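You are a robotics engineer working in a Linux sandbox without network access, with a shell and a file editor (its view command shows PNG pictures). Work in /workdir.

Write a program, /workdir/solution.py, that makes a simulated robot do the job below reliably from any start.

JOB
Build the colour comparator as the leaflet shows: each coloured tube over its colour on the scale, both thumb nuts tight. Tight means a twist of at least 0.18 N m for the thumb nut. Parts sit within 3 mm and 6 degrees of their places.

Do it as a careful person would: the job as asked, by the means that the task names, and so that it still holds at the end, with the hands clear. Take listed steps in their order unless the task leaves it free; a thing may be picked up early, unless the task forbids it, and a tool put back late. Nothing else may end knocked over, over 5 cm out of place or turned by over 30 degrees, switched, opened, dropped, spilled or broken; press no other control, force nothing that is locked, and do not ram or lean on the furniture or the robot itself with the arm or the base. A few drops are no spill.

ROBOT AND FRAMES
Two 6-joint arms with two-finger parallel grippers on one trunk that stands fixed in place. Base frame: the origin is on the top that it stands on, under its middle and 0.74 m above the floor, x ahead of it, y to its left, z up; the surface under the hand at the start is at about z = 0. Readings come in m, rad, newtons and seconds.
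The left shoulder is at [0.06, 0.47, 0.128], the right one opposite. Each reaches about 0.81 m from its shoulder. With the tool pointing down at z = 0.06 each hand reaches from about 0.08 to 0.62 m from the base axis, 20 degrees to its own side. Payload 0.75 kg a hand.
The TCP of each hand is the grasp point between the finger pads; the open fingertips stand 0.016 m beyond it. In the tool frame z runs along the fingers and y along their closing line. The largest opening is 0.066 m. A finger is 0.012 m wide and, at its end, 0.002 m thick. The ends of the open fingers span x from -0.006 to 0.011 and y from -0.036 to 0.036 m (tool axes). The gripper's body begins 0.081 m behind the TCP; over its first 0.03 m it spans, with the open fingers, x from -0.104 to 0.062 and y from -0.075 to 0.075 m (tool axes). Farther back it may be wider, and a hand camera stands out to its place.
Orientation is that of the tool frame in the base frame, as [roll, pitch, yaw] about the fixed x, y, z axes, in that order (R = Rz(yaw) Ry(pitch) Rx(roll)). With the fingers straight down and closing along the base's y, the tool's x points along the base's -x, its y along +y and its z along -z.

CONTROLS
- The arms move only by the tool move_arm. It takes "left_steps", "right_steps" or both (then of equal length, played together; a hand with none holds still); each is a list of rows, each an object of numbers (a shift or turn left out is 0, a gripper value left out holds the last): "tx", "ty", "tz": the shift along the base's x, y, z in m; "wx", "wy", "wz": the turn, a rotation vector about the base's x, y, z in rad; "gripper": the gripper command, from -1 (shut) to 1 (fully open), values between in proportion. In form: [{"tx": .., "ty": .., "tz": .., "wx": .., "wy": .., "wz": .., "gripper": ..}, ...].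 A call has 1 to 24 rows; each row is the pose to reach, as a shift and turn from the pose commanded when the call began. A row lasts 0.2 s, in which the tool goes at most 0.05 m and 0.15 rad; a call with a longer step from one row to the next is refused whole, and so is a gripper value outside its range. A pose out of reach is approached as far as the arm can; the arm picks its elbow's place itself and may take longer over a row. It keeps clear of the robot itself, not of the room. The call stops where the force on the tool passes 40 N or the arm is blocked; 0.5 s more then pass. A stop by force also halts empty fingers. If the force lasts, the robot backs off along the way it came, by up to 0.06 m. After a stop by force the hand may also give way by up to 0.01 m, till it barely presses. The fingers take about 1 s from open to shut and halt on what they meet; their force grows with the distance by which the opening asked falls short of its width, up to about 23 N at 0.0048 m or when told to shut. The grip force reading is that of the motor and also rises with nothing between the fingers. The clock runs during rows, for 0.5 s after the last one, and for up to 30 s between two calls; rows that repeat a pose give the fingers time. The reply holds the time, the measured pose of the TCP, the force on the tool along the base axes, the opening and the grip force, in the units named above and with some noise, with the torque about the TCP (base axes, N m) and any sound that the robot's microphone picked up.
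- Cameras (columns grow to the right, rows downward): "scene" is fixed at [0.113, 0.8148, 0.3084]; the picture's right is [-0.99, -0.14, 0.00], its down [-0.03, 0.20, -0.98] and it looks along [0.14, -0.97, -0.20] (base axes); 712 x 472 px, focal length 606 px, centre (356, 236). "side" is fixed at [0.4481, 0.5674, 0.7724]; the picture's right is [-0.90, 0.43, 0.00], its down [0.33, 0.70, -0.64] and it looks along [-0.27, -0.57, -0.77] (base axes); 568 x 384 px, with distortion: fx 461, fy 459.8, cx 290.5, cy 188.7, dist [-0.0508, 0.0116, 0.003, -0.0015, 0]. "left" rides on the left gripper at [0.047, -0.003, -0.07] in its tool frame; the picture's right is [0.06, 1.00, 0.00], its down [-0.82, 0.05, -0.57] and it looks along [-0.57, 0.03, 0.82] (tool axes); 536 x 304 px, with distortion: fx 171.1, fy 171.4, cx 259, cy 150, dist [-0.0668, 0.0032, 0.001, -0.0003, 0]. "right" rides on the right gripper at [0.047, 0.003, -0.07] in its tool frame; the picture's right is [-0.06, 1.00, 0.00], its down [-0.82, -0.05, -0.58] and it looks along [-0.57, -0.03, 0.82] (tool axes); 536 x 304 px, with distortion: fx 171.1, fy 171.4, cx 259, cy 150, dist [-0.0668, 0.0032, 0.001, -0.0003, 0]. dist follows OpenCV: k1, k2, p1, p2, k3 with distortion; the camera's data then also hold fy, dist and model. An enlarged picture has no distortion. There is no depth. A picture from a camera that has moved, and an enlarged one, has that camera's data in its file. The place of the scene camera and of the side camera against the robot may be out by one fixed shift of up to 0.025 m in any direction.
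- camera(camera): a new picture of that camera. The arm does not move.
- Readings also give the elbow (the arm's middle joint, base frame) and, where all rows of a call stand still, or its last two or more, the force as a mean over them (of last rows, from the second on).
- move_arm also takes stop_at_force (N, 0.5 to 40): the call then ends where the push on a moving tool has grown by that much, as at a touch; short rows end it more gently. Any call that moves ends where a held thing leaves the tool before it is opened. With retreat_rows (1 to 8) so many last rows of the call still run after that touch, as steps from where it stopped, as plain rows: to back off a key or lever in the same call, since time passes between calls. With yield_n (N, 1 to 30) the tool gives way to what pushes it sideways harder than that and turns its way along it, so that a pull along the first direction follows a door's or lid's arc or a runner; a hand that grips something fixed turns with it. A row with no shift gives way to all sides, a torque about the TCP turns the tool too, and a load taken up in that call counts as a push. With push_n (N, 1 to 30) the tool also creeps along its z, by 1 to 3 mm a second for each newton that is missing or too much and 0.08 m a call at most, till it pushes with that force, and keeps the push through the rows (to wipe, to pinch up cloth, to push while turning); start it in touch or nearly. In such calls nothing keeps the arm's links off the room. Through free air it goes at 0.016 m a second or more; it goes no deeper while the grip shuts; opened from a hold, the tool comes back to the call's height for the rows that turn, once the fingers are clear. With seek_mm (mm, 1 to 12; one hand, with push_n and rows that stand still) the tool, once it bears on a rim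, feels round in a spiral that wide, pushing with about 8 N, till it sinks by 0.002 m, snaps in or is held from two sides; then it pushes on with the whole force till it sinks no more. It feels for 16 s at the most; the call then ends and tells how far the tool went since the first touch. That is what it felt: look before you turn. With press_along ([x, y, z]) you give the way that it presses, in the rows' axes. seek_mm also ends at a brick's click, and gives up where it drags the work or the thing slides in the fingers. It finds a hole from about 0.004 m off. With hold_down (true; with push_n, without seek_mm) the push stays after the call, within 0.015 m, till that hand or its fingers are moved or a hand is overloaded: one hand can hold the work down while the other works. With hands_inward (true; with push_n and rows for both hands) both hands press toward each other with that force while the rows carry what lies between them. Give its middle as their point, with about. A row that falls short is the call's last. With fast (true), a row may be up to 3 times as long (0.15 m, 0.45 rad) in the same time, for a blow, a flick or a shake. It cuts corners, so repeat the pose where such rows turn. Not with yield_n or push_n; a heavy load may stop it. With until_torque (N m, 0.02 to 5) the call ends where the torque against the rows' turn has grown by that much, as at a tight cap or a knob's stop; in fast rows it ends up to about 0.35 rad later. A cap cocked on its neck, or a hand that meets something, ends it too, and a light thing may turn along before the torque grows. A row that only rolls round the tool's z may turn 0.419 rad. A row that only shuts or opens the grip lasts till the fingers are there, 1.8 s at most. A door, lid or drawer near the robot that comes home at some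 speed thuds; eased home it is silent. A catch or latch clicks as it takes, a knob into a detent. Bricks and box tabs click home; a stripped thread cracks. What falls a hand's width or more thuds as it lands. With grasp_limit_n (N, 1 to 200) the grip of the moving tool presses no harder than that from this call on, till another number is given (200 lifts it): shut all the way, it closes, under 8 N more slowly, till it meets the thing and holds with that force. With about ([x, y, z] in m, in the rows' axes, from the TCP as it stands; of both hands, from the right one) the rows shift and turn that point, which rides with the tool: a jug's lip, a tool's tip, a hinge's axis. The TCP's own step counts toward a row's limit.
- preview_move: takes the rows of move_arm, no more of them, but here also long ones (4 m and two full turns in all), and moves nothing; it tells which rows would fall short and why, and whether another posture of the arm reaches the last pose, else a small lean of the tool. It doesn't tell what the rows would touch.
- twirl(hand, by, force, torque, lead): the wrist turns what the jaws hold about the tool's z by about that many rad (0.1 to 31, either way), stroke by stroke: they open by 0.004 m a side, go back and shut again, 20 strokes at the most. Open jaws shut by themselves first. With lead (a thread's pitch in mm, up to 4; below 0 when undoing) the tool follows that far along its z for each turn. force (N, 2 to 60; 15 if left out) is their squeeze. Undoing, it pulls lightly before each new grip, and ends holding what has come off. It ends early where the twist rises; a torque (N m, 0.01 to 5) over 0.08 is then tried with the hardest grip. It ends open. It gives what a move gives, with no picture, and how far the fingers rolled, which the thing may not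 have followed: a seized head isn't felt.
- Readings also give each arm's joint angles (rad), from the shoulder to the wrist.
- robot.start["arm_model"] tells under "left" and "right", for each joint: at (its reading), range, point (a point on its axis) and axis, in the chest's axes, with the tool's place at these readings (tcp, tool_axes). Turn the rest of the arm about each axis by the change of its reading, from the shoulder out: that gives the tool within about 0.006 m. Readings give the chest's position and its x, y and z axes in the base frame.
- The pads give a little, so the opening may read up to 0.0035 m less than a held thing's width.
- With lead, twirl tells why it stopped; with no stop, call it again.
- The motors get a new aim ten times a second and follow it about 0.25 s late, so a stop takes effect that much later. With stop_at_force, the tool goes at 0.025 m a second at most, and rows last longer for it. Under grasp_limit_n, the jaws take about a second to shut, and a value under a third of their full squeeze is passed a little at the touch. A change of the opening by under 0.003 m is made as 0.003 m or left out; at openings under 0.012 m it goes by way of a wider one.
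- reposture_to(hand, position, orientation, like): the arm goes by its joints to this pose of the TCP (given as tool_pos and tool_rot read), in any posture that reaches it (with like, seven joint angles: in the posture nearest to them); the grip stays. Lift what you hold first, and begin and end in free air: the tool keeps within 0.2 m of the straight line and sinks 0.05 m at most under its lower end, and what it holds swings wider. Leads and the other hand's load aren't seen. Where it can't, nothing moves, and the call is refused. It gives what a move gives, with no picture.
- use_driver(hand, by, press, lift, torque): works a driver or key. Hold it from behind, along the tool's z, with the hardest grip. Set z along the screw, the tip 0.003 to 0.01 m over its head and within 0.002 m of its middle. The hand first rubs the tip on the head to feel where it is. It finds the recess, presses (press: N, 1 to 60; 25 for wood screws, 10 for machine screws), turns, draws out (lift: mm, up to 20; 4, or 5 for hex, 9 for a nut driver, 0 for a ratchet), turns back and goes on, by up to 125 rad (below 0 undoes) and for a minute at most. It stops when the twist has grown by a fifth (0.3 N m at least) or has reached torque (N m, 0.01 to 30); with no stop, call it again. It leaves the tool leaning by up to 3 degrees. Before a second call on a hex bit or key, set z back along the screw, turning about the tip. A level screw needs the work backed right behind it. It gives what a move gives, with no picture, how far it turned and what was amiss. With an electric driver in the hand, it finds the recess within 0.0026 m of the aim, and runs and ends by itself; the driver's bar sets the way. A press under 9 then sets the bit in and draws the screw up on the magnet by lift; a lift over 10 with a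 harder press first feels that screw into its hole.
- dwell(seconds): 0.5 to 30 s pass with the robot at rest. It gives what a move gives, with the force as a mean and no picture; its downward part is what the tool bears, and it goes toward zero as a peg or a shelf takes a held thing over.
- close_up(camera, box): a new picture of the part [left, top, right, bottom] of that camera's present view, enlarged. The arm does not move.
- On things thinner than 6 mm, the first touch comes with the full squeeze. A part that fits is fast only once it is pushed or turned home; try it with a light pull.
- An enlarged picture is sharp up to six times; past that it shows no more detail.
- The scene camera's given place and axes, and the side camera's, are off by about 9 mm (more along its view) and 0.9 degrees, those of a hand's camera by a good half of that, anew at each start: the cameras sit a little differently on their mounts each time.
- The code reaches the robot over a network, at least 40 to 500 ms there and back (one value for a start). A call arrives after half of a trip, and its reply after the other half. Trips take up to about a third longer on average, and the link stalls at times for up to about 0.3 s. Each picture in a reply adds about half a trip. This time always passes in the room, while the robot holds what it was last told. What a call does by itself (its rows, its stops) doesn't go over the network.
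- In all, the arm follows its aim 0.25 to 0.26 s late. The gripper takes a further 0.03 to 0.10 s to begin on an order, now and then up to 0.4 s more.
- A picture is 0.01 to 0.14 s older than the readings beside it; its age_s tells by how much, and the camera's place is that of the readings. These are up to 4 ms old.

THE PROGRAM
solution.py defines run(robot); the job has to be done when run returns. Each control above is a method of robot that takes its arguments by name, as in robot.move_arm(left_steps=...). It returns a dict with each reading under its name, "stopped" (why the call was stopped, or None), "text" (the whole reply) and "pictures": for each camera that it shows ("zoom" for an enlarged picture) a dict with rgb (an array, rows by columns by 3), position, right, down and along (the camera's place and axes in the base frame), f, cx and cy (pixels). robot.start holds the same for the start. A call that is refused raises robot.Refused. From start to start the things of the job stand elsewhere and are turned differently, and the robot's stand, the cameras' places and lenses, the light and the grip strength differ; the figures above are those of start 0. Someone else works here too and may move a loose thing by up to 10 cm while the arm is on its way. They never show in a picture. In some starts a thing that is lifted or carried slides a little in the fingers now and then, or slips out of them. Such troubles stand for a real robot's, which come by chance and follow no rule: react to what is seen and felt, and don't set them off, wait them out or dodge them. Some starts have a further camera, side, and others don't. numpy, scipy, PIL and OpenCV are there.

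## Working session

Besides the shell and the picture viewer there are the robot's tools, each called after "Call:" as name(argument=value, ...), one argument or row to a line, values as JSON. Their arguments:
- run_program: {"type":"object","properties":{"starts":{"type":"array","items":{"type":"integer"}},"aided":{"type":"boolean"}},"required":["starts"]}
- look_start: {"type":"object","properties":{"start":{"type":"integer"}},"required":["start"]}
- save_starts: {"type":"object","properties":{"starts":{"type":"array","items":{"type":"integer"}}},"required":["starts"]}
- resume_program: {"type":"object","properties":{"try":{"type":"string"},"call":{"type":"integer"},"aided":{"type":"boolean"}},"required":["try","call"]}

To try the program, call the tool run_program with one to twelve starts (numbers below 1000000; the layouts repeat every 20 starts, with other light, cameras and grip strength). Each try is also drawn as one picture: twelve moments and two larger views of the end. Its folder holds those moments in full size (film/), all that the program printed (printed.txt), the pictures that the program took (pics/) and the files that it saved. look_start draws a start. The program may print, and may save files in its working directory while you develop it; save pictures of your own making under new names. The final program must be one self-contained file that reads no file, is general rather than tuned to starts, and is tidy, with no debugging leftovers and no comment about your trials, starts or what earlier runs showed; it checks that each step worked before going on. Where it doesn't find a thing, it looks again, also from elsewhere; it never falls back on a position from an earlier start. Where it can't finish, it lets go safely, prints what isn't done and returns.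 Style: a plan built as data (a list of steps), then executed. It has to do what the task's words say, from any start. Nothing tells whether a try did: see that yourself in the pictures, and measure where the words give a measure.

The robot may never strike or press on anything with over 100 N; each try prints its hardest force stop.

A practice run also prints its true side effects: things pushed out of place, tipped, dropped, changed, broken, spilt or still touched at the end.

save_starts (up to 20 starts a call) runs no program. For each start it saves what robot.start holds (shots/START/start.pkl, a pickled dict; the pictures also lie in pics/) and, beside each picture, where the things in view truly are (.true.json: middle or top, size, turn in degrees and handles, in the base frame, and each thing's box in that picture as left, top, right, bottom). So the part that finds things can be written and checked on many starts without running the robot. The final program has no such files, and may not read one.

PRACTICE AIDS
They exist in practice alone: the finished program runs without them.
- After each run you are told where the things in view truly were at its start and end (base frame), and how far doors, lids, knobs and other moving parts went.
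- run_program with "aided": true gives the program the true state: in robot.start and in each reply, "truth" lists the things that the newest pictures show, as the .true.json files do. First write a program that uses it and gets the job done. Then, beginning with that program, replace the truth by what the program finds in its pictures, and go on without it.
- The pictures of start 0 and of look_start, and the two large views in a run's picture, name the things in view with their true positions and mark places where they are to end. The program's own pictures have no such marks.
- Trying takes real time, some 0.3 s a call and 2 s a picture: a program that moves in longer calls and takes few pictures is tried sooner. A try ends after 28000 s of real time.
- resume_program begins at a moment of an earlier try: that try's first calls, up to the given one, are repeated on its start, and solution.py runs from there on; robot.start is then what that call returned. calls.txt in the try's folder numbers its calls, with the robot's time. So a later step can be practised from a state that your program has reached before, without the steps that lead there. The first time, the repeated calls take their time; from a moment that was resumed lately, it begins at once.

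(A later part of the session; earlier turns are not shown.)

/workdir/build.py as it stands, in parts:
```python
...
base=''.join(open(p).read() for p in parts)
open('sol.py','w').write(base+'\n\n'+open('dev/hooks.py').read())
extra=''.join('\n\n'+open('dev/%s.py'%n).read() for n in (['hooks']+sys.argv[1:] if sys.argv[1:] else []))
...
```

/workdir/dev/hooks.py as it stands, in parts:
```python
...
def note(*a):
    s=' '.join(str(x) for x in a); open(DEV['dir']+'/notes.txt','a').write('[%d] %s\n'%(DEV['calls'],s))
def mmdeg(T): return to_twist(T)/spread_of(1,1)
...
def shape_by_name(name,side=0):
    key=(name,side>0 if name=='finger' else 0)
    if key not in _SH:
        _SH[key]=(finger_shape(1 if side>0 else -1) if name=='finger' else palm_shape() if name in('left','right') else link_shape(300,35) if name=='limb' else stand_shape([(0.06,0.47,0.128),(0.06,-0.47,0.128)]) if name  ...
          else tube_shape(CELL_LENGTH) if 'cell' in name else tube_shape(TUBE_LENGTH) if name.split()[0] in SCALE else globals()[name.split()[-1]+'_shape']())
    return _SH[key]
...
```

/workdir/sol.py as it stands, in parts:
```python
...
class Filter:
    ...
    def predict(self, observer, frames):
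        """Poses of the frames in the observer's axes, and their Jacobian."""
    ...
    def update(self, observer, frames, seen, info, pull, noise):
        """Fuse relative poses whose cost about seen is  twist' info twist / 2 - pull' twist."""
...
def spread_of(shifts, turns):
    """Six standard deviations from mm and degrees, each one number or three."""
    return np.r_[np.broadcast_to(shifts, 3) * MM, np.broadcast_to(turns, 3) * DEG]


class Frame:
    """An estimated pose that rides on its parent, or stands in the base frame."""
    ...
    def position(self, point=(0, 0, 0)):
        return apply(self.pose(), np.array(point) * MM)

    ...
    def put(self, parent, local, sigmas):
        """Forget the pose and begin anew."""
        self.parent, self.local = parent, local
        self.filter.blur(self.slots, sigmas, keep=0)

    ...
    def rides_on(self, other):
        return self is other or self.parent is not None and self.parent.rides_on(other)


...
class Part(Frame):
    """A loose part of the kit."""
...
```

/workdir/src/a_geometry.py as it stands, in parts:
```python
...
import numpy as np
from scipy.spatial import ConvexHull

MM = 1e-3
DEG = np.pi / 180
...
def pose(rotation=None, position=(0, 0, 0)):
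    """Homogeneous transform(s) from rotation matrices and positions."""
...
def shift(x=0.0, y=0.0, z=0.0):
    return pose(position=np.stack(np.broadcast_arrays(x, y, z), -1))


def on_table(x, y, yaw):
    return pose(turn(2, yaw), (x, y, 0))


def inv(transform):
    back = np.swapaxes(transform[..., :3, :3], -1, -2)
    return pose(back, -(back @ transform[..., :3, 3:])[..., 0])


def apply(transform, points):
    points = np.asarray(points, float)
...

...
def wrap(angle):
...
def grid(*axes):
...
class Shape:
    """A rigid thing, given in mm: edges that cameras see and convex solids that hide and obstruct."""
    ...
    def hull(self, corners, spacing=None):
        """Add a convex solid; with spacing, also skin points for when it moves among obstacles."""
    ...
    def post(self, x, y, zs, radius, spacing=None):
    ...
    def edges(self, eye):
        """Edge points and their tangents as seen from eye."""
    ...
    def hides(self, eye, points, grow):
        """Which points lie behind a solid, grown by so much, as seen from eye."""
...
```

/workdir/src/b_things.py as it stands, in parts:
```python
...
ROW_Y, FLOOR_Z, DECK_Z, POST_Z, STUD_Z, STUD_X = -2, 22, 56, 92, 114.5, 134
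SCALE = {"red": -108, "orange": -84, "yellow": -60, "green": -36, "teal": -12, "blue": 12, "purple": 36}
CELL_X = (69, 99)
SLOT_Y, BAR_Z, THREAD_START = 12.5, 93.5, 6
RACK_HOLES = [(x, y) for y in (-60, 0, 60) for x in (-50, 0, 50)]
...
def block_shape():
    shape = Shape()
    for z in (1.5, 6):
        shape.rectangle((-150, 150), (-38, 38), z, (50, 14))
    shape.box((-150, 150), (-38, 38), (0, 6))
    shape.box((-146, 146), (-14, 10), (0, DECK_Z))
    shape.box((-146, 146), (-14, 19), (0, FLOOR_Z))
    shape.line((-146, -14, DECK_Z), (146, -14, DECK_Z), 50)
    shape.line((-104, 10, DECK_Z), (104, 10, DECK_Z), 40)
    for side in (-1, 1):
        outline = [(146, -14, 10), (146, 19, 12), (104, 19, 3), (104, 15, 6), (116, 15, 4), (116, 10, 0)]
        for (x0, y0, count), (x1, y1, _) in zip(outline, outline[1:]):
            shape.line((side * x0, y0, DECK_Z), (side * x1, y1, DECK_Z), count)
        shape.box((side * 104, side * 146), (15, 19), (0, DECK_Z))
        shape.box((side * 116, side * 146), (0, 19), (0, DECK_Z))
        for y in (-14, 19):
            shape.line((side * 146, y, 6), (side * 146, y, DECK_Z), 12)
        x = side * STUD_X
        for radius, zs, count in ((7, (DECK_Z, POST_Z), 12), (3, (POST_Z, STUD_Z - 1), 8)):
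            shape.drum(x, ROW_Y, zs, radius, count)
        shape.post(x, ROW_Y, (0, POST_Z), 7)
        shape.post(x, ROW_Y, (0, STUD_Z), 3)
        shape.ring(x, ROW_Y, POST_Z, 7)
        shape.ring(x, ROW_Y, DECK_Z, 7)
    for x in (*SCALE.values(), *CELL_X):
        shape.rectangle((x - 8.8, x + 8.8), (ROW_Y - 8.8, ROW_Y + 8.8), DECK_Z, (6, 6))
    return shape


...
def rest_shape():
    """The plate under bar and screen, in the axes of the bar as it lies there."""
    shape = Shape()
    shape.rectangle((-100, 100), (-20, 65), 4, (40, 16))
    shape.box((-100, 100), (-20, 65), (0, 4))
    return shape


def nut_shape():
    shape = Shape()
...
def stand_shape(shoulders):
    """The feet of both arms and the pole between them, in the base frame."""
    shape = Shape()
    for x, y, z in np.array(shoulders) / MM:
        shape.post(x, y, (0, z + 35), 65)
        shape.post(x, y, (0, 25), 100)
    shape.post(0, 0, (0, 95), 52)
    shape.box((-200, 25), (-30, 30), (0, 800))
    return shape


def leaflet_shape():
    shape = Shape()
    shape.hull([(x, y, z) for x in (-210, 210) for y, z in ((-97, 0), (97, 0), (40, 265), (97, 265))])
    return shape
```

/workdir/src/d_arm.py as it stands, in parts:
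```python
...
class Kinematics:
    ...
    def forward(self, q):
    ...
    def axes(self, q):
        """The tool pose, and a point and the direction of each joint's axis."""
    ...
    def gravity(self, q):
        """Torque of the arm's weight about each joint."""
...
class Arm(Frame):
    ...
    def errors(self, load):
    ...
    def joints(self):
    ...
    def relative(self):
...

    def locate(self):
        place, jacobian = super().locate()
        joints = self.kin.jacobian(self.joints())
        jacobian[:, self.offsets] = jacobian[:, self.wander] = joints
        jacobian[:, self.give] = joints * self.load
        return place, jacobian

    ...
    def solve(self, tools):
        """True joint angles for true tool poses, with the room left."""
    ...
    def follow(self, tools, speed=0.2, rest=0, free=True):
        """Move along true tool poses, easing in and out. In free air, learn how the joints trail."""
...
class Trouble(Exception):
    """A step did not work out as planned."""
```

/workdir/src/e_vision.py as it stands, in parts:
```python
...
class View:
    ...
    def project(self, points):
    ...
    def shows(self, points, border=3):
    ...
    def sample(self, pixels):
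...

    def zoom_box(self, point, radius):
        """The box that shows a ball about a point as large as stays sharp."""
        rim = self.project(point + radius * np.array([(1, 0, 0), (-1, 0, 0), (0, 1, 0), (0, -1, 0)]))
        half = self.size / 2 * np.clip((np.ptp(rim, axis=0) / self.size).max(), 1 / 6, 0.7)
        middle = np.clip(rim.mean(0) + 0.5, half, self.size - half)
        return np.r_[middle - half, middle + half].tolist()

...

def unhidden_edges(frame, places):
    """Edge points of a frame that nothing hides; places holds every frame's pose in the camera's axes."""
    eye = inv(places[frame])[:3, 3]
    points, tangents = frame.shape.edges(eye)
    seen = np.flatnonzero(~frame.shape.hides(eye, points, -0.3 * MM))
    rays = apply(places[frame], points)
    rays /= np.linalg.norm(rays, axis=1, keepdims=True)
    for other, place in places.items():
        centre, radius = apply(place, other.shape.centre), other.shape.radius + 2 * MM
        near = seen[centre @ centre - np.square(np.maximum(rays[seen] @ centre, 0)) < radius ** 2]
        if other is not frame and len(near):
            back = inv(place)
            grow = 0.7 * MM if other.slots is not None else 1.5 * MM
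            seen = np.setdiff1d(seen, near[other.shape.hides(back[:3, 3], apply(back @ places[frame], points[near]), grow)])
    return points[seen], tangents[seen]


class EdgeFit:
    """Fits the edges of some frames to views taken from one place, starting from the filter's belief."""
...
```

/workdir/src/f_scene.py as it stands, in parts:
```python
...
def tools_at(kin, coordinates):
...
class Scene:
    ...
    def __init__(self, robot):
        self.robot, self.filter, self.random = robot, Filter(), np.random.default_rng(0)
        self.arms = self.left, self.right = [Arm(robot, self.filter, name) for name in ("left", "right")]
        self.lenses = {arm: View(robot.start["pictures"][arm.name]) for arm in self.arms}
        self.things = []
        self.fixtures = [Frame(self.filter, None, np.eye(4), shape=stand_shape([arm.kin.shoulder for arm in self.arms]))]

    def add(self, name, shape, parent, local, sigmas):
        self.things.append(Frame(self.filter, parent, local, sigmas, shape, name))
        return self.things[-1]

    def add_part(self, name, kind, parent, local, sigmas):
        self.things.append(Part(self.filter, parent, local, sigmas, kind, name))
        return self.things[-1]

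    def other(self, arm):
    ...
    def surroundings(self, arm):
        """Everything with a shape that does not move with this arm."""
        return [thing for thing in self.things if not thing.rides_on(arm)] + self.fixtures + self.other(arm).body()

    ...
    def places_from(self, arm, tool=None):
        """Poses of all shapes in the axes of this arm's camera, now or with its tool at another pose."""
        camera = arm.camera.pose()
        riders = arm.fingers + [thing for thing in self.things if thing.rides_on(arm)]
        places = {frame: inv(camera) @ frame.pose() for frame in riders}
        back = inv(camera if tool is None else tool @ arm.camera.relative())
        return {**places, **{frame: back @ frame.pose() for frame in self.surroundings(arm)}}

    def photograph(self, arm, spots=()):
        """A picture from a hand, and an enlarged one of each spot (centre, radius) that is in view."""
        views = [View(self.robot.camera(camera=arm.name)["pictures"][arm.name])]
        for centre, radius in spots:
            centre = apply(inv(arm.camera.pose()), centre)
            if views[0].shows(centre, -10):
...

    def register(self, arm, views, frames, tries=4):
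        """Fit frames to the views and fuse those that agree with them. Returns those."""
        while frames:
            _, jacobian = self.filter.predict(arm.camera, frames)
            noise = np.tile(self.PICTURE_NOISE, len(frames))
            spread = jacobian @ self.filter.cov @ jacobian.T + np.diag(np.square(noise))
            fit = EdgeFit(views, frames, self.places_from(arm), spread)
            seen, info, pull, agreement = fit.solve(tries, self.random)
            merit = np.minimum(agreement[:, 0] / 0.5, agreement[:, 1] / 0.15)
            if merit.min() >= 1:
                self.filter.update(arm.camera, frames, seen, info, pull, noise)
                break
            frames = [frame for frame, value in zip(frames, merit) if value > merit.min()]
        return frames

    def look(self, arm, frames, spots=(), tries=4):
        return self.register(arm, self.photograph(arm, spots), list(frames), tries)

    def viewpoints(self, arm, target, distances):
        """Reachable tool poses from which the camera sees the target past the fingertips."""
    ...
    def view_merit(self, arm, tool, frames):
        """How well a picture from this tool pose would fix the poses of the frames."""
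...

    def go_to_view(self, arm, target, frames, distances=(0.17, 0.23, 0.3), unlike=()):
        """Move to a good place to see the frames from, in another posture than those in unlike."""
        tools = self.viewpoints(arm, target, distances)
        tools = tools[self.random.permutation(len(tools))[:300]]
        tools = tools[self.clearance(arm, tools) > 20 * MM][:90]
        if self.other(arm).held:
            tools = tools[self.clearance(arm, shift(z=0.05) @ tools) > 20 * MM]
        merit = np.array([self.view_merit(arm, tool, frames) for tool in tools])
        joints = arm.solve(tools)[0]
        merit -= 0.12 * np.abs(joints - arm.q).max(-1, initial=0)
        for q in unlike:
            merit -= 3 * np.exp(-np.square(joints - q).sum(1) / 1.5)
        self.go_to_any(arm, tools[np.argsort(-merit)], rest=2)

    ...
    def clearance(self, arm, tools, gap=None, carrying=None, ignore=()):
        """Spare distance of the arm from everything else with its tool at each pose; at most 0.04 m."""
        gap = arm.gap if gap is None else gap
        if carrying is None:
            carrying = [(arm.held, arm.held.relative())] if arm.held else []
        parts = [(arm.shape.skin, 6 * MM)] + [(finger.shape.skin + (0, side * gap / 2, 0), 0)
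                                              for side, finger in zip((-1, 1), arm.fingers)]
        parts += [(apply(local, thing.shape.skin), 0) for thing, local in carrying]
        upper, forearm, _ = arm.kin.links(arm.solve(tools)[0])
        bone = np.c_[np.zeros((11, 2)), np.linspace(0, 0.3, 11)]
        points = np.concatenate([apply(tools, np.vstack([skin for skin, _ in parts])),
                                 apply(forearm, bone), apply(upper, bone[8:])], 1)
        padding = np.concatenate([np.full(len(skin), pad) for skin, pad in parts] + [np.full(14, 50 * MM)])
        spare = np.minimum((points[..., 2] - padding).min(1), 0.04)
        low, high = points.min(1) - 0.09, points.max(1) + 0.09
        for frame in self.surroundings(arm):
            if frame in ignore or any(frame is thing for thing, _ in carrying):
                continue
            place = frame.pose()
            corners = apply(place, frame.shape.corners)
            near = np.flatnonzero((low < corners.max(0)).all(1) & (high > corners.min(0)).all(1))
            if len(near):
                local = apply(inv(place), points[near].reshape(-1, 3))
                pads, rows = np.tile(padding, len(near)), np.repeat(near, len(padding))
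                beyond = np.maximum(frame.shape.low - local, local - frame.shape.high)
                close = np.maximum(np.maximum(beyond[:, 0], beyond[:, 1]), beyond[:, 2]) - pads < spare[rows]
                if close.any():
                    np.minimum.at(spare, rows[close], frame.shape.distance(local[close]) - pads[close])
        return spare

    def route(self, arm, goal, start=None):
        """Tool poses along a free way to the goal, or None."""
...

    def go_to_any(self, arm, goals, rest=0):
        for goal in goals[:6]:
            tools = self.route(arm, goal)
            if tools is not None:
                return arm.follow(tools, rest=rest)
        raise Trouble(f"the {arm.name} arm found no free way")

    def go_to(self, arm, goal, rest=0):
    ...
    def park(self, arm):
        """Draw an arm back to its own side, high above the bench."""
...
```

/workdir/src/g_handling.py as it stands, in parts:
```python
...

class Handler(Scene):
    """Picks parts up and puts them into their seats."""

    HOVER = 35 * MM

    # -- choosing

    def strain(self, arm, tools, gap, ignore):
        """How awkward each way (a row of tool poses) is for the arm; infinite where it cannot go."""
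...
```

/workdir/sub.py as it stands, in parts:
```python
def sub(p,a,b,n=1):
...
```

View /workdir/v/a.png

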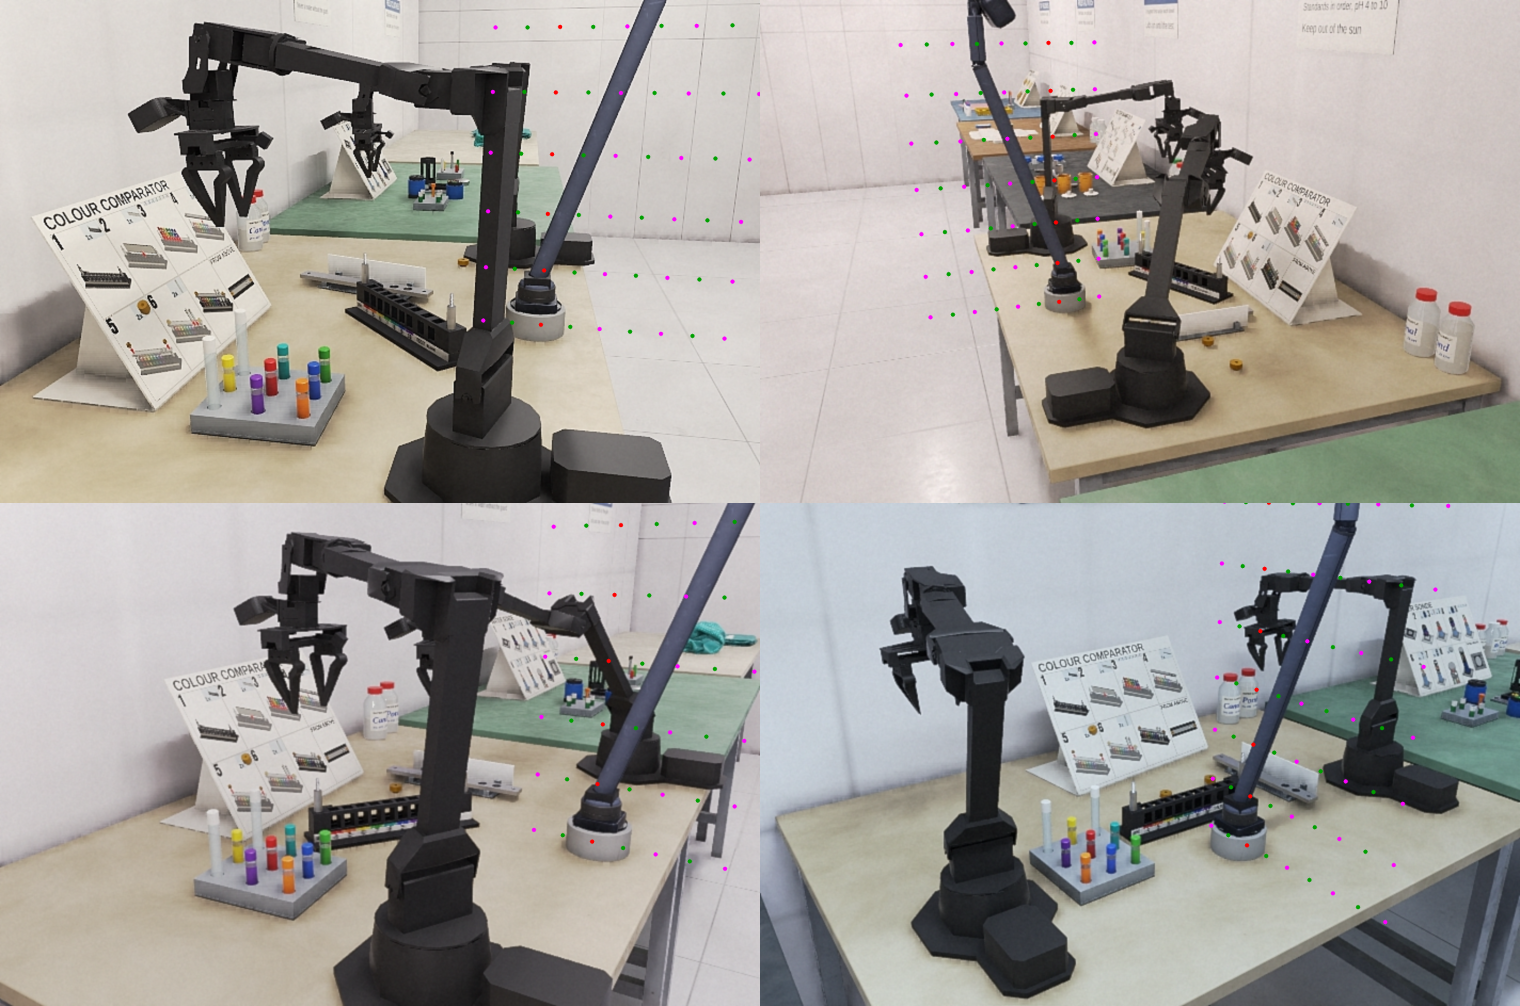

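```bash
cd /workdir && cat sub.py && git mv 2>/dev/null; mv src/g_handling.py src/h_handling.py && python3 - <<'E'
from sub import sub
sub('src/a_geometry.py','from scipy.spatial import ConvexHull','from scipy.optimize import linear_sum_assignment\nfrom scipy.spatial import ConvexHull')
f='src/b_things.py'
sub(f,'''SCALE = {"red": -108, "orange": -84, "yellow": -60, "green": -36, "teal": -12, "blue": 12, "purple": 36}
CELL_X = (69, 99)
''','''HUES = {"red": 355, "orange": 25, "yellow": 53, "green": 115, "teal": 180, "blue": 225, "purple": 275}
POCKET_X, CELL_X = (-108, -84, -60, -36, -12, 12, 36), (69, 99)
SCALE_Y, SCALE_Z = -14, 17
''')
sub(f,'for x in (*SCALE.values(), *CELL_X):','for x in POCKET_X + CELL_X:')
sub(f,'''    shape.box((-100, 100), (-20, 65), (0, 4))
''','''    shape.box((-100, 100), (-20, 65), (0, 4))
    for xs in ((-95, -85), (85, 95)):
        shape.box(xs, (-17, 17), (0, 14))
        shape.box(xs, (36, 60), (0, 20))
''')
sub(f,'''    shape.post(0, 0, (0, 95), 52)
    shape.box((-200, 25), (-30, 30), (0, 800))
''','''    shape.post(0, 0, (0, 75), 52)
    shape.post(0, 0, (0, 105), 36)
    for lower, upper in (((0, 80), (-150, 550)), ((-150, 550), (-150, 800))):
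        shape.hull([(x + dx, y, z) for x, z in (lower, upper) for dx in (-25, 25) for y in (-25, 25)])
''')
sub(f,'''    shape.hull([(x, y, z) for x in (-210, 210) for y, z in ((-97, 0), (97, 0), (40, 265), (97, 265))])
    return shape
''','''    shape.hull([(x, y, z) for x in (-210, 210) for y, z in ((-97, 0), (97, 0), (56, 265), (97, 265))])
    return shape


def boxes_shape(*boxes):
    shape = Shape()
    for box in boxes:
        shape.box(*box)
    return shape
''')
f='src/e_vision.py'
sub(f,'''def unhidden_edges(frame, places):
    """Edge points of a frame that nothing hides; places holds every frame's pose in the camera's axes."""
    eye = inv(places[frame])[:3, 3]
    points, tangents = frame.shape.edges(eye)
    seen = np.flatnonzero(~frame.shape.hides(eye, points, -0.3 * MM))
    rays = apply(places[frame], points)
    rays /= np.linalg.norm(rays, axis=1, keepdims=True)
    for other, place in places.items():
        centre, radius = apply(place, other.shape.centre), other.shape.radius + 2 * MM
        near = seen[centre @ centre - np.square(np.maximum(rays[seen] @ centre, 0)) < radius ** 2]
        if other is not frame and len(near):
            back = inv(place)
            grow = 0.7 * MM if other.slots is not None else 1.5 * MM
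            seen = np.setdiff1d(seen, near[other.shape.hides(back[:3, 3], apply(back @ places[frame], points[near]), grow)])
    return points[seen], tangents[seen]
''','''def unhidden(points, seen, places, grow=0.7 * MM):
    """Narrow the mask seen to the points that no frame hides; points and places are in the camera's axes."""
    rays = points / np.linalg.norm(points, axis=1, keepdims=True)
    for frame, place in places.items():
        margin = grow if frame.slots is not None else grow + 0.8 * MM
        centre, radius = apply(place, frame.shape.centre), frame.shape.radius + 2 * margin
        near = np.flatnonzero(seen & (centre @ centre - np.square(np.maximum(rays @ centre, 0)) < radius ** 2))
        if len(near):
            back = inv(place)
            seen[near] = ~frame.shape.hides(back[:3, 3], apply(back, points[near]), margin)
    return seen


def unhidden_edges(frame, places):
    """Edge points of a frame that nothing hides; places holds every frame's pose in the camera's axes."""
    eye = inv(places[frame])[:3, 3]
    points, tangents = frame.shape.edges(eye)
    others = {other: place for other, place in places.items() if other is not frame}
    seen = unhidden(apply(places[frame], points), ~frame.shape.hides(eye, points, -0.3 * MM), others)
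    return points[seen], tangents[seen]
''')
sub(f,'''    def zoom_box(self, point, radius):''','''    def strongest_colour(self, points):
        """Hue in degrees and saturation at that one of the points which is most colourful."""
        colours = self.sample(self.project(points)[None])[0] * self.shows(points)[:, None]
        return cv2.cvtColor(colours[None], cv2.COLOR_RGB2HSV)[0, np.ptp(colours, axis=1).argmax(), :2]

    def zoom_box(self, point, radius):''')
sub(f,'''def unhidden(points,''','''def name_colours(samples):
    """For each colour's name the index of the sample (hue, saturation) that shows it, or None if one is missing."""
    hue, saturation = np.transpose(samples)
    miss = np.abs(wrap((hue - np.array(list(HUES.values()))[:, None]) * DEG)) / DEG + 200 * (saturation < 0.2)
    names, picks = linear_sum_assignment(miss - 30 * saturation)
    return dict(zip(HUES, picks)) if miss[names, picks].max() < 30 else None


def unhidden(points,''')
f='src/f_scene.py'
sub(f,'''        self.things = []
''','''        self.things, self.lost, self.keep_out = [], [], []
''')
sub(f,'''    def add(self, name, shape, parent, local, sigmas):
        self.things.append(Frame(self.filter, parent, local, sigmas, shape, name))
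        return self.things[-1]

    def add_part(self, name, kind, parent, local, sigmas):
        self.things.append(Part(self.filter, parent, local, sigmas, kind, name))
        return self.things[-1]
''','''    def add(self, name, shape):
        self.things.append(Frame(self.filter, None, np.eye(4), np.zeros(6), shape, name))
        return self.things[-1]

    def add_part(self, name, kind, holder=None, position=(0, 0, 0), sigmas=(0,) * 6):
        self.things.append(Part(self.filter, holder, pose(position=np.array(position) * MM), sigmas, kind, name))
        return self.things[-1]

    def riders(self, holder):
        """The holder, if it is a thing, and all things that move with it."""
        return [thing for thing in self.things if thing.rides_on(holder)]

    def located(self):
        return [thing for thing in self.things if not any(thing.rides_on(lost) for lost in self.lost)]
''')
sub(f,'for thing in self.things if not thing.rides_on(arm)] +','for thing in self.located() if not thing.rides_on(arm)] +')
sub(f,'''        riders = arm.fingers + [thing for thing in self.things if thing.rides_on(arm)]
        places = {frame: inv(camera) @ frame.pose() for frame in riders}
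        back = inv(camera if tool is None else tool @ arm.camera.relative())
        return {**places, **{frame: back @ frame.pose() for frame in self.surroundings(arm)}}
''','''        back = inv(camera if tool is None else tool @ arm.camera.relative())
        return {**self.foreground(arm), **{frame: back @ frame.pose() for frame in self.surroundings(arm)}}

    def foreground(self, arm):
        """Poses of the fingers and of what they hold, in the axes of their camera."""
        back = inv(arm.camera.pose())
        return {frame: back @ frame.pose() for frame in arm.fingers + self.riders(arm)}
''')
sub(f,'''        camera = arm.camera.pose()
        back = inv(camera if tool is None else tool @ arm.camera.relative())
''','''        back = inv((arm.pose() if tool is None else tool) @ arm.camera.relative())
''')
sub(f,'''    def register(self, arm, views, frames, tries=4):
        """Fit frames to the views and fuse those that agree with them. Returns those."""
        while frames:
            _, jacobian = self.filter.predict(arm.camera, frames)
            noise = np.tile(self.PICTURE_NOISE, len(frames))
            spread = jacobian @ self.filter.cov @ jacobian.T + np.diag(np.square(noise))
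            fit = EdgeFit(views, frames, self.places_from(arm), spread)
            seen, info, pull, agreement = fit.solve(tries, self.random)
            merit = np.minimum(agreement[:, 0] / 0.5, agreement[:, 1] / 0.15)
            if merit.min() >= 1:
                self.filter.update(arm.camera, frames, seen, info, pull, noise)
                break
''','''    def fit(self, arm, views, frames, tries):
        _, jacobian = self.filter.predict(arm.camera, frames)
        spread = jacobian @ self.filter.cov @ jacobian.T + np.diag(np.tile(self.PICTURE_NOISE, len(frames)) ** 2)
        return EdgeFit(views, frames, self.places_from(arm), spread).solve(tries, self.random)

    def register(self, arm, views, frames, tries=4, share=0.5):
        """Fit frames to the views and fuse those of which at least this share of the edges agrees. Returns those."""
        while frames:
            seen, info, pull, agreement = self.fit(arm, views, frames, tries)
            merit = np.minimum(agreement[:, 0] / share, agreement[:, 1] / 0.15)
            if merit.min() >= 1:
                self.filter.update(arm.camera, frames, seen, info, pull, np.tile(self.PICTURE_NOISE, len(frames)))
                break
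''')
sub(f,'''    def look(self, arm, frames, spots=(), tries=4):
        return self.register(arm, self.photograph(arm, spots), list(frames), tries)
''','''    def look(self, arm, frames, spots=(), **options):
        return self.register(arm, self.photograph(arm, spots), frames, **options)
''')
sub(f,'''    def go_to_view(self, arm, target, frames, distances=(0.17, 0.23, 0.3), unlike=()):
        """Move to a good place to see the frames from, in another posture than those in unlike."""
        tools = self.viewpoints(arm, target, distances)
        tools = tools[self.random.permutation(len(tools))[:300]]
        tools = tools[self.clearance(arm, tools) > 20 * MM][:90]
        if self.other(arm).held:
            tools = tools[self.clearance(arm, shift(z=0.05) @ tools) > 20 * MM]
        merit = np.array([self.view_merit(arm, tool, frames) for tool in tools])
''','''    def go_to_view(self, arm, target, frames, distances=(0.17, 0.23, 0.3), unlike=(), side=(0, 0, 0)):
        """Move to a good place to see the frames from: toward this side of them, in no posture like those in unlike."""
        def facing(tools):
            sight = apply(tools, arm.camera.relative()[:3, 3]) - target
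            return sight @ side / np.linalg.norm(sight, axis=1)

        tools = self.viewpoints(arm, target, distances)
        tools = tools[np.argsort(0.05 * self.random.random(len(tools)) - facing(tools))[:300]]
        tools = tools[self.clearance(arm, tools) > 20 * MM][:90]
        if self.other(arm).held:
            tools = tools[self.clearance(arm, shift(z=0.05) @ tools) > 20 * MM]
        merit = np.array([self.view_merit(arm, tool, frames) for tool in tools]) + 15 * facing(tools)
''')
sub(f,'''        for frame in self.surroundings(arm):
            if frame in ignore''','''        for frame in self.surroundings(arm) + self.keep_out:
            if frame in ignore''')
sub(f,'''        gap = arm.gap if gap is None else gap
''','''        if not len(tools):
            return np.zeros(0)
        gap = arm.gap if gap is None else gap
''')
sub('src/d_arm.py','''    def locate(self):
        place, jacobian = super().locate()
''','''    def camera_at(self, q):
        """The true pose of the hand camera at other readings of the joints."""
        return self.parent.pose() @ self.kin.forward(q + self.errors(self.kin.gravity(q))) @ self.camera.relative()

    def locate(self):
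        place, jacobian = super().locate()
''')
E
cat > src/g_survey.py <<'E'


# ---------------------------------------------------------------- finding things

def ramp(value, low, high):
    return np.clip((value - low) / (high - low), 0, 1)


class TopView:
    """Pictures from above, fused into maps of how dark, grey and brassy each spot is against the bench."""

    STEP = 4 * MM
    X, Y = np.meshgrid(np.arange(-0.1, 0.85, STEP), np.arange(-0.6, 0.6, STEP), indexing="ij")
    POINTS = np.c_[X.ravel(), Y.ravel(), np.full(X.size, 10 * MM)]
    BENCH = (X > 0.05) & (X < 0.4) & (np.abs(Y) < 0.45)

    def __init__(self, shots, known):
        """Each shot is (arm, joint readings, view, foreground). What known things cover is left blank."""
        total, weights = np.zeros((3, *self.X.shape)), 1e-3
        for arm, q, view, foreground in shots:
            camera = arm.camera_at(q)
            points = apply(inv(camera), self.POINTS)
            clear = unhidden(points, view.shows(points), foreground, 3 * MM)
            colour = np.log(view.sample(view.project(points).reshape(*self.X.shape, 2)) + 10)
            colour -= np.median(colour[self.BENCH & clear.reshape(self.X.shape)], axis=0)
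            warmth, dark = colour[..., 0] - colour[..., 2], ramp(-colour.mean(2), 0.6, 1.0)
            clear = unhidden(points, clear, {frame: inv(camera) @ frame.pose() for frame in known}, 7 * MM)
            weight = (clear * (camera[2, 3] / np.linalg.norm(points, axis=1)) ** 6).reshape(self.X.shape)
            total += weight * np.array([dark, ramp(-warmth, 0.04, 0.11) * (1 - dark), ramp(warmth, 0.12, 0.35)])
            weights = weights + weight
        self.cues = dict(zip(("dark", "grey", "brass"), np.float32(total / weights)))

    def stencil(self, frames, yaw):
        """Weights that add up the footprint of the frames, less the bench round it, about the first of them."""
        half = int(max(frame.shape.radius for frame in frames) / self.STEP) + 7
        steps = np.arange(-half, half + 1) * self.STEP
        points = np.transpose(grid(steps, steps, (3 * MM, 10 * MM, 18 * MM)))
        back = frames[0].pose() @ on_table(0, 0, -yaw)
        distance = np.min([frame.shape.distance(apply(inv(frame.pose()) @ back, points)) for frame in frames], 0)
        distance = distance.reshape(len(steps), len(steps), -1).min(2)
        inside, around = distance < 0, (distance > 5 * MM) & (distance < 20 * MM)
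        return np.float32(inside / inside.sum() - around / around.sum())

    def matches(self, frames, sought):
        """The likeliest places of the first frame, which carries the others, the best first."""
        stencil = self.stencil(frames, 0)
        middle = (len(stencil) // 2,) * 2
        yaws = np.arange(*sought.yaws, 3)
        scores = np.array([cv2.filter2D(self.cues[sought.cue], -1, borderType=cv2.BORDER_CONSTANT,
                                        kernel=cv2.warpAffine(stencil, cv2.getRotationMatrix2D(middle, yaw, 1), stencil.shape))
                           for yaw in yaws.tolist()])
        score, places = scores.max(0) * (np.abs(self.Y) < sought.aside) * (self.X < 0.72), []
        while score.max() > sought.least and len(places) < 4:
            at = np.unravel_index(score.argmax(), score.shape)
            places.append(on_table(self.X[at], self.Y[at], yaws[scores[:, at[0], at[1]].argmax()] * DEG))
            note('match', frames[0].name, '%.2f' % score.max(), mmdeg(places[-1])[[0, 1, 5]])
            score[np.hypot(self.X - self.X[at], self.Y - self.Y[at]) < 20 * MM + len(stencil) * self.STEP / 5] = 0
        return places


@dataclass(frozen=True)
class Sought:
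    """How a thing shows in the top view: its cue, the least score, the range of its turn (degrees), the
    turns that look alike from afar, and how far to either side it may stand."""

    cue: str
    least: float
    yaws: tuple = (0, 1)
    alike: tuple = (0,)
    aside: float = 0.45


class Surveyor(Scene):
    """Finds the things on the bench."""

    STATIONS = ((0.22, 0.75, 0.38, 0, -0.2, 0), (0.4, 1.15, 0.36, -0.95, -0.2, 0),
                (0.37, 0.7, 0.37, 0.75, -0.15, 0), (0.42, 0.9, 0.36, -2.2, -0.1, 0))
    ROUGH = spread_of((7, 7, 0.2), (0.05, 0.05, 2.5))

    def __init__(self, robot):
        super().__init__(robot)
        self.shots = []
        self.low_air = self.zone(((-50, 600), (-600, 600), (0, 130)))
        self.background = self.zone(((410, 900), (-900, 900), (0, 270)))
        self.keep_out = [self.low_air, self.background]

    def zone(self, *boxes):
        return Frame(self.filter, None, np.eye(4), shape=boxes_shape(*boxes))

    def nearer_arm(self, point):
        return self.left if point[1] > 0 else self.right

    def survey(self, stray=0.0):
        """Take pictures of the whole bench from above, from the usual stations or from some way off them."""
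        self.shots = []
        for arm in self.arms:
            self.park(self.other(arm))
            mirror = -np.sign(arm.kin.shoulder[1]) * np.array([0, 1, 0, 1, 0, 0]) + (1, 0, 1, 0, 1, 1)
            for station in self.STATIONS:
                stations = station + stray * self.random.uniform(-1, 1, (6, 6)) * (0.04, 0.2, 0, 0.7, 0, 0)
                tools = self.route_to_any(arm, tools_at(arm.kin, stations * mirror))
                if tools is not None:
                    arm.follow(tools, rest=2)
                    self.shots.append((arm, arm.q, self.photograph(arm)[0], self.foreground(arm)))

    def candidates(self, thing, sought):
        return TopView(self.shots, self.located() + self.fixtures).matches(self.riders(thing), sought)

    def find(self, thing, sought, frames):
        """Find a lost thing in the survey, and make sure of it by a close look at the frames."""
        for attempt in range(3):
            if attempt:
                self.survey(stray=1)
            for place in self.candidates(thing, sought):
                self.lost.remove(thing)
                if self.confirm(thing, [place @ on_table(0, 0, yaw * DEG) for yaw in sought.alike], frames):
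                    return
                self.lost.append(thing)
        raise Trouble(f"the {thing.name} was not found")

    def confirm(self, thing, places, frames):
        """Tell at which of these places the thing stands, if at any."""
        arm, postures = self.nearer_arm(places[0][:3, 3]), []
        self.park(self.other(arm))
        size = max(frame.shape.radius for frame in frames)
        for _ in range(2):
            thing.put(None, places[0], self.ROUGH)
            target = apply(thing.pose(), thing.shape.centre * (1, 1, 0.6))
            self.go_to_view(arm, target, frames, (0.22, 0.27, 0.32), postures, side=(0, 0, 0.3))
            postures.append(arm.q)
            views, merits = self.photograph(arm, [(target, size + 15 * MM)]), []
            for place in places:
                thing.put(None, place, self.ROUGH)
                merits.append(self.fit(arm, views, frames, 10)[3][:, 0].mean())
            thing.put(None, places[np.argmax(merits)], self.ROUGH)
            note('confirm', thing.name, np.array(merits))
            if max(merits) > 0.6 and self.register(arm, views, frames, 20, share=0.6):
                return True
        return False

    def calibrate(self, arm, landmark):
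        """Learn the errors of an arm's readings from views of one thing in several postures."""
        self.park(self.other(arm))
        postures, fused = [], 0
        while fused < 4:
            if len(postures) == 10:
                raise Trouble(f"the {arm.name} camera does not make out the {landmark.name}")
            self.go_to_view(arm, landmark.position((0, 0, 40)), [landmark], (0.19, 0.25) if fused else (0.26, 0.32), postures)
            postures.append(arm.q)
            fused += landmark in self.look(arm, [landmark] + arm.fingers, tries=14, share=0.62)

    def read_colours(self, holder, patches, side):
        """Which colour each patch, some points on the holder, shows from this side of it."""
        patches = np.array(patches) * MM
        target, postures = apply(holder.pose(), patches.mean((0, 1))), []
        arm = self.nearer_arm(target)
        for arm in (arm, self.other(arm)) * 2:
            self.park(self.other(arm))
            self.go_to_view(arm, target, [holder], unlike=postures, side=holder.pose()[:3, :3] @ side)
            postures.append(arm.q)
            views = self.photograph(arm, [(target, 0.1)])
            if self.register(arm, views, [holder]):
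                place = inv(arm.camera.pose()) @ holder.pose()
                samples = [views[-1].strongest_colour(apply(place, patch)) for patch in patches]
                note('colours', holder.name, np.array(samples).T)
                if names := name_colours(samples):
                    return names
        raise Trouble(f"the colours on the {holder.name} could not be told apart")
E
python3 - <<'E'
from sub import sub
f='src/f_scene.py'
sub(f,'''    def go_to_any(self, arm, goals, rest=0):
        for goal in goals[:6]:
            tools = self.route(arm, goal)
            if tools is not None:
                return arm.follow(tools, rest=rest)
        raise Trouble(f"the {arm.name} arm found no free way")
''','''    def route_to_any(self, arm, goals):
        routes = (self.route(arm, goal) for goal in goals[:6])
        return next((tools for tools in routes if tools is not None), None)

    def go_to_any(self, arm, goals, rest=0):
        tools = self.route_to_any(arm, goals)
        if tools is None:
            raise Trouble(f"the {arm.name} arm found no free way")
        arm.follow(tools, rest=rest)
''')
sub('src/h_handling.py','class Handler(Scene):','class Handler(Surveyor):')
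sub('dev/hooks.py',"name.split()[0] in SCALE else globals()[name.split()[-1]+'_shape']())","'tube' in name else globals()[name.split()[-1]+'_shape']())")
E
```

```text
def sub(p,a,b,n=1):
    p=p if '/' in p else 'src/'+p
    s=open(p).read(); assert s.count(a)>=1,(p,a); assert n!=1 or s.count(a)==1,('multiple',p,a); open(p,'w').write(s.replace(a,b))
```

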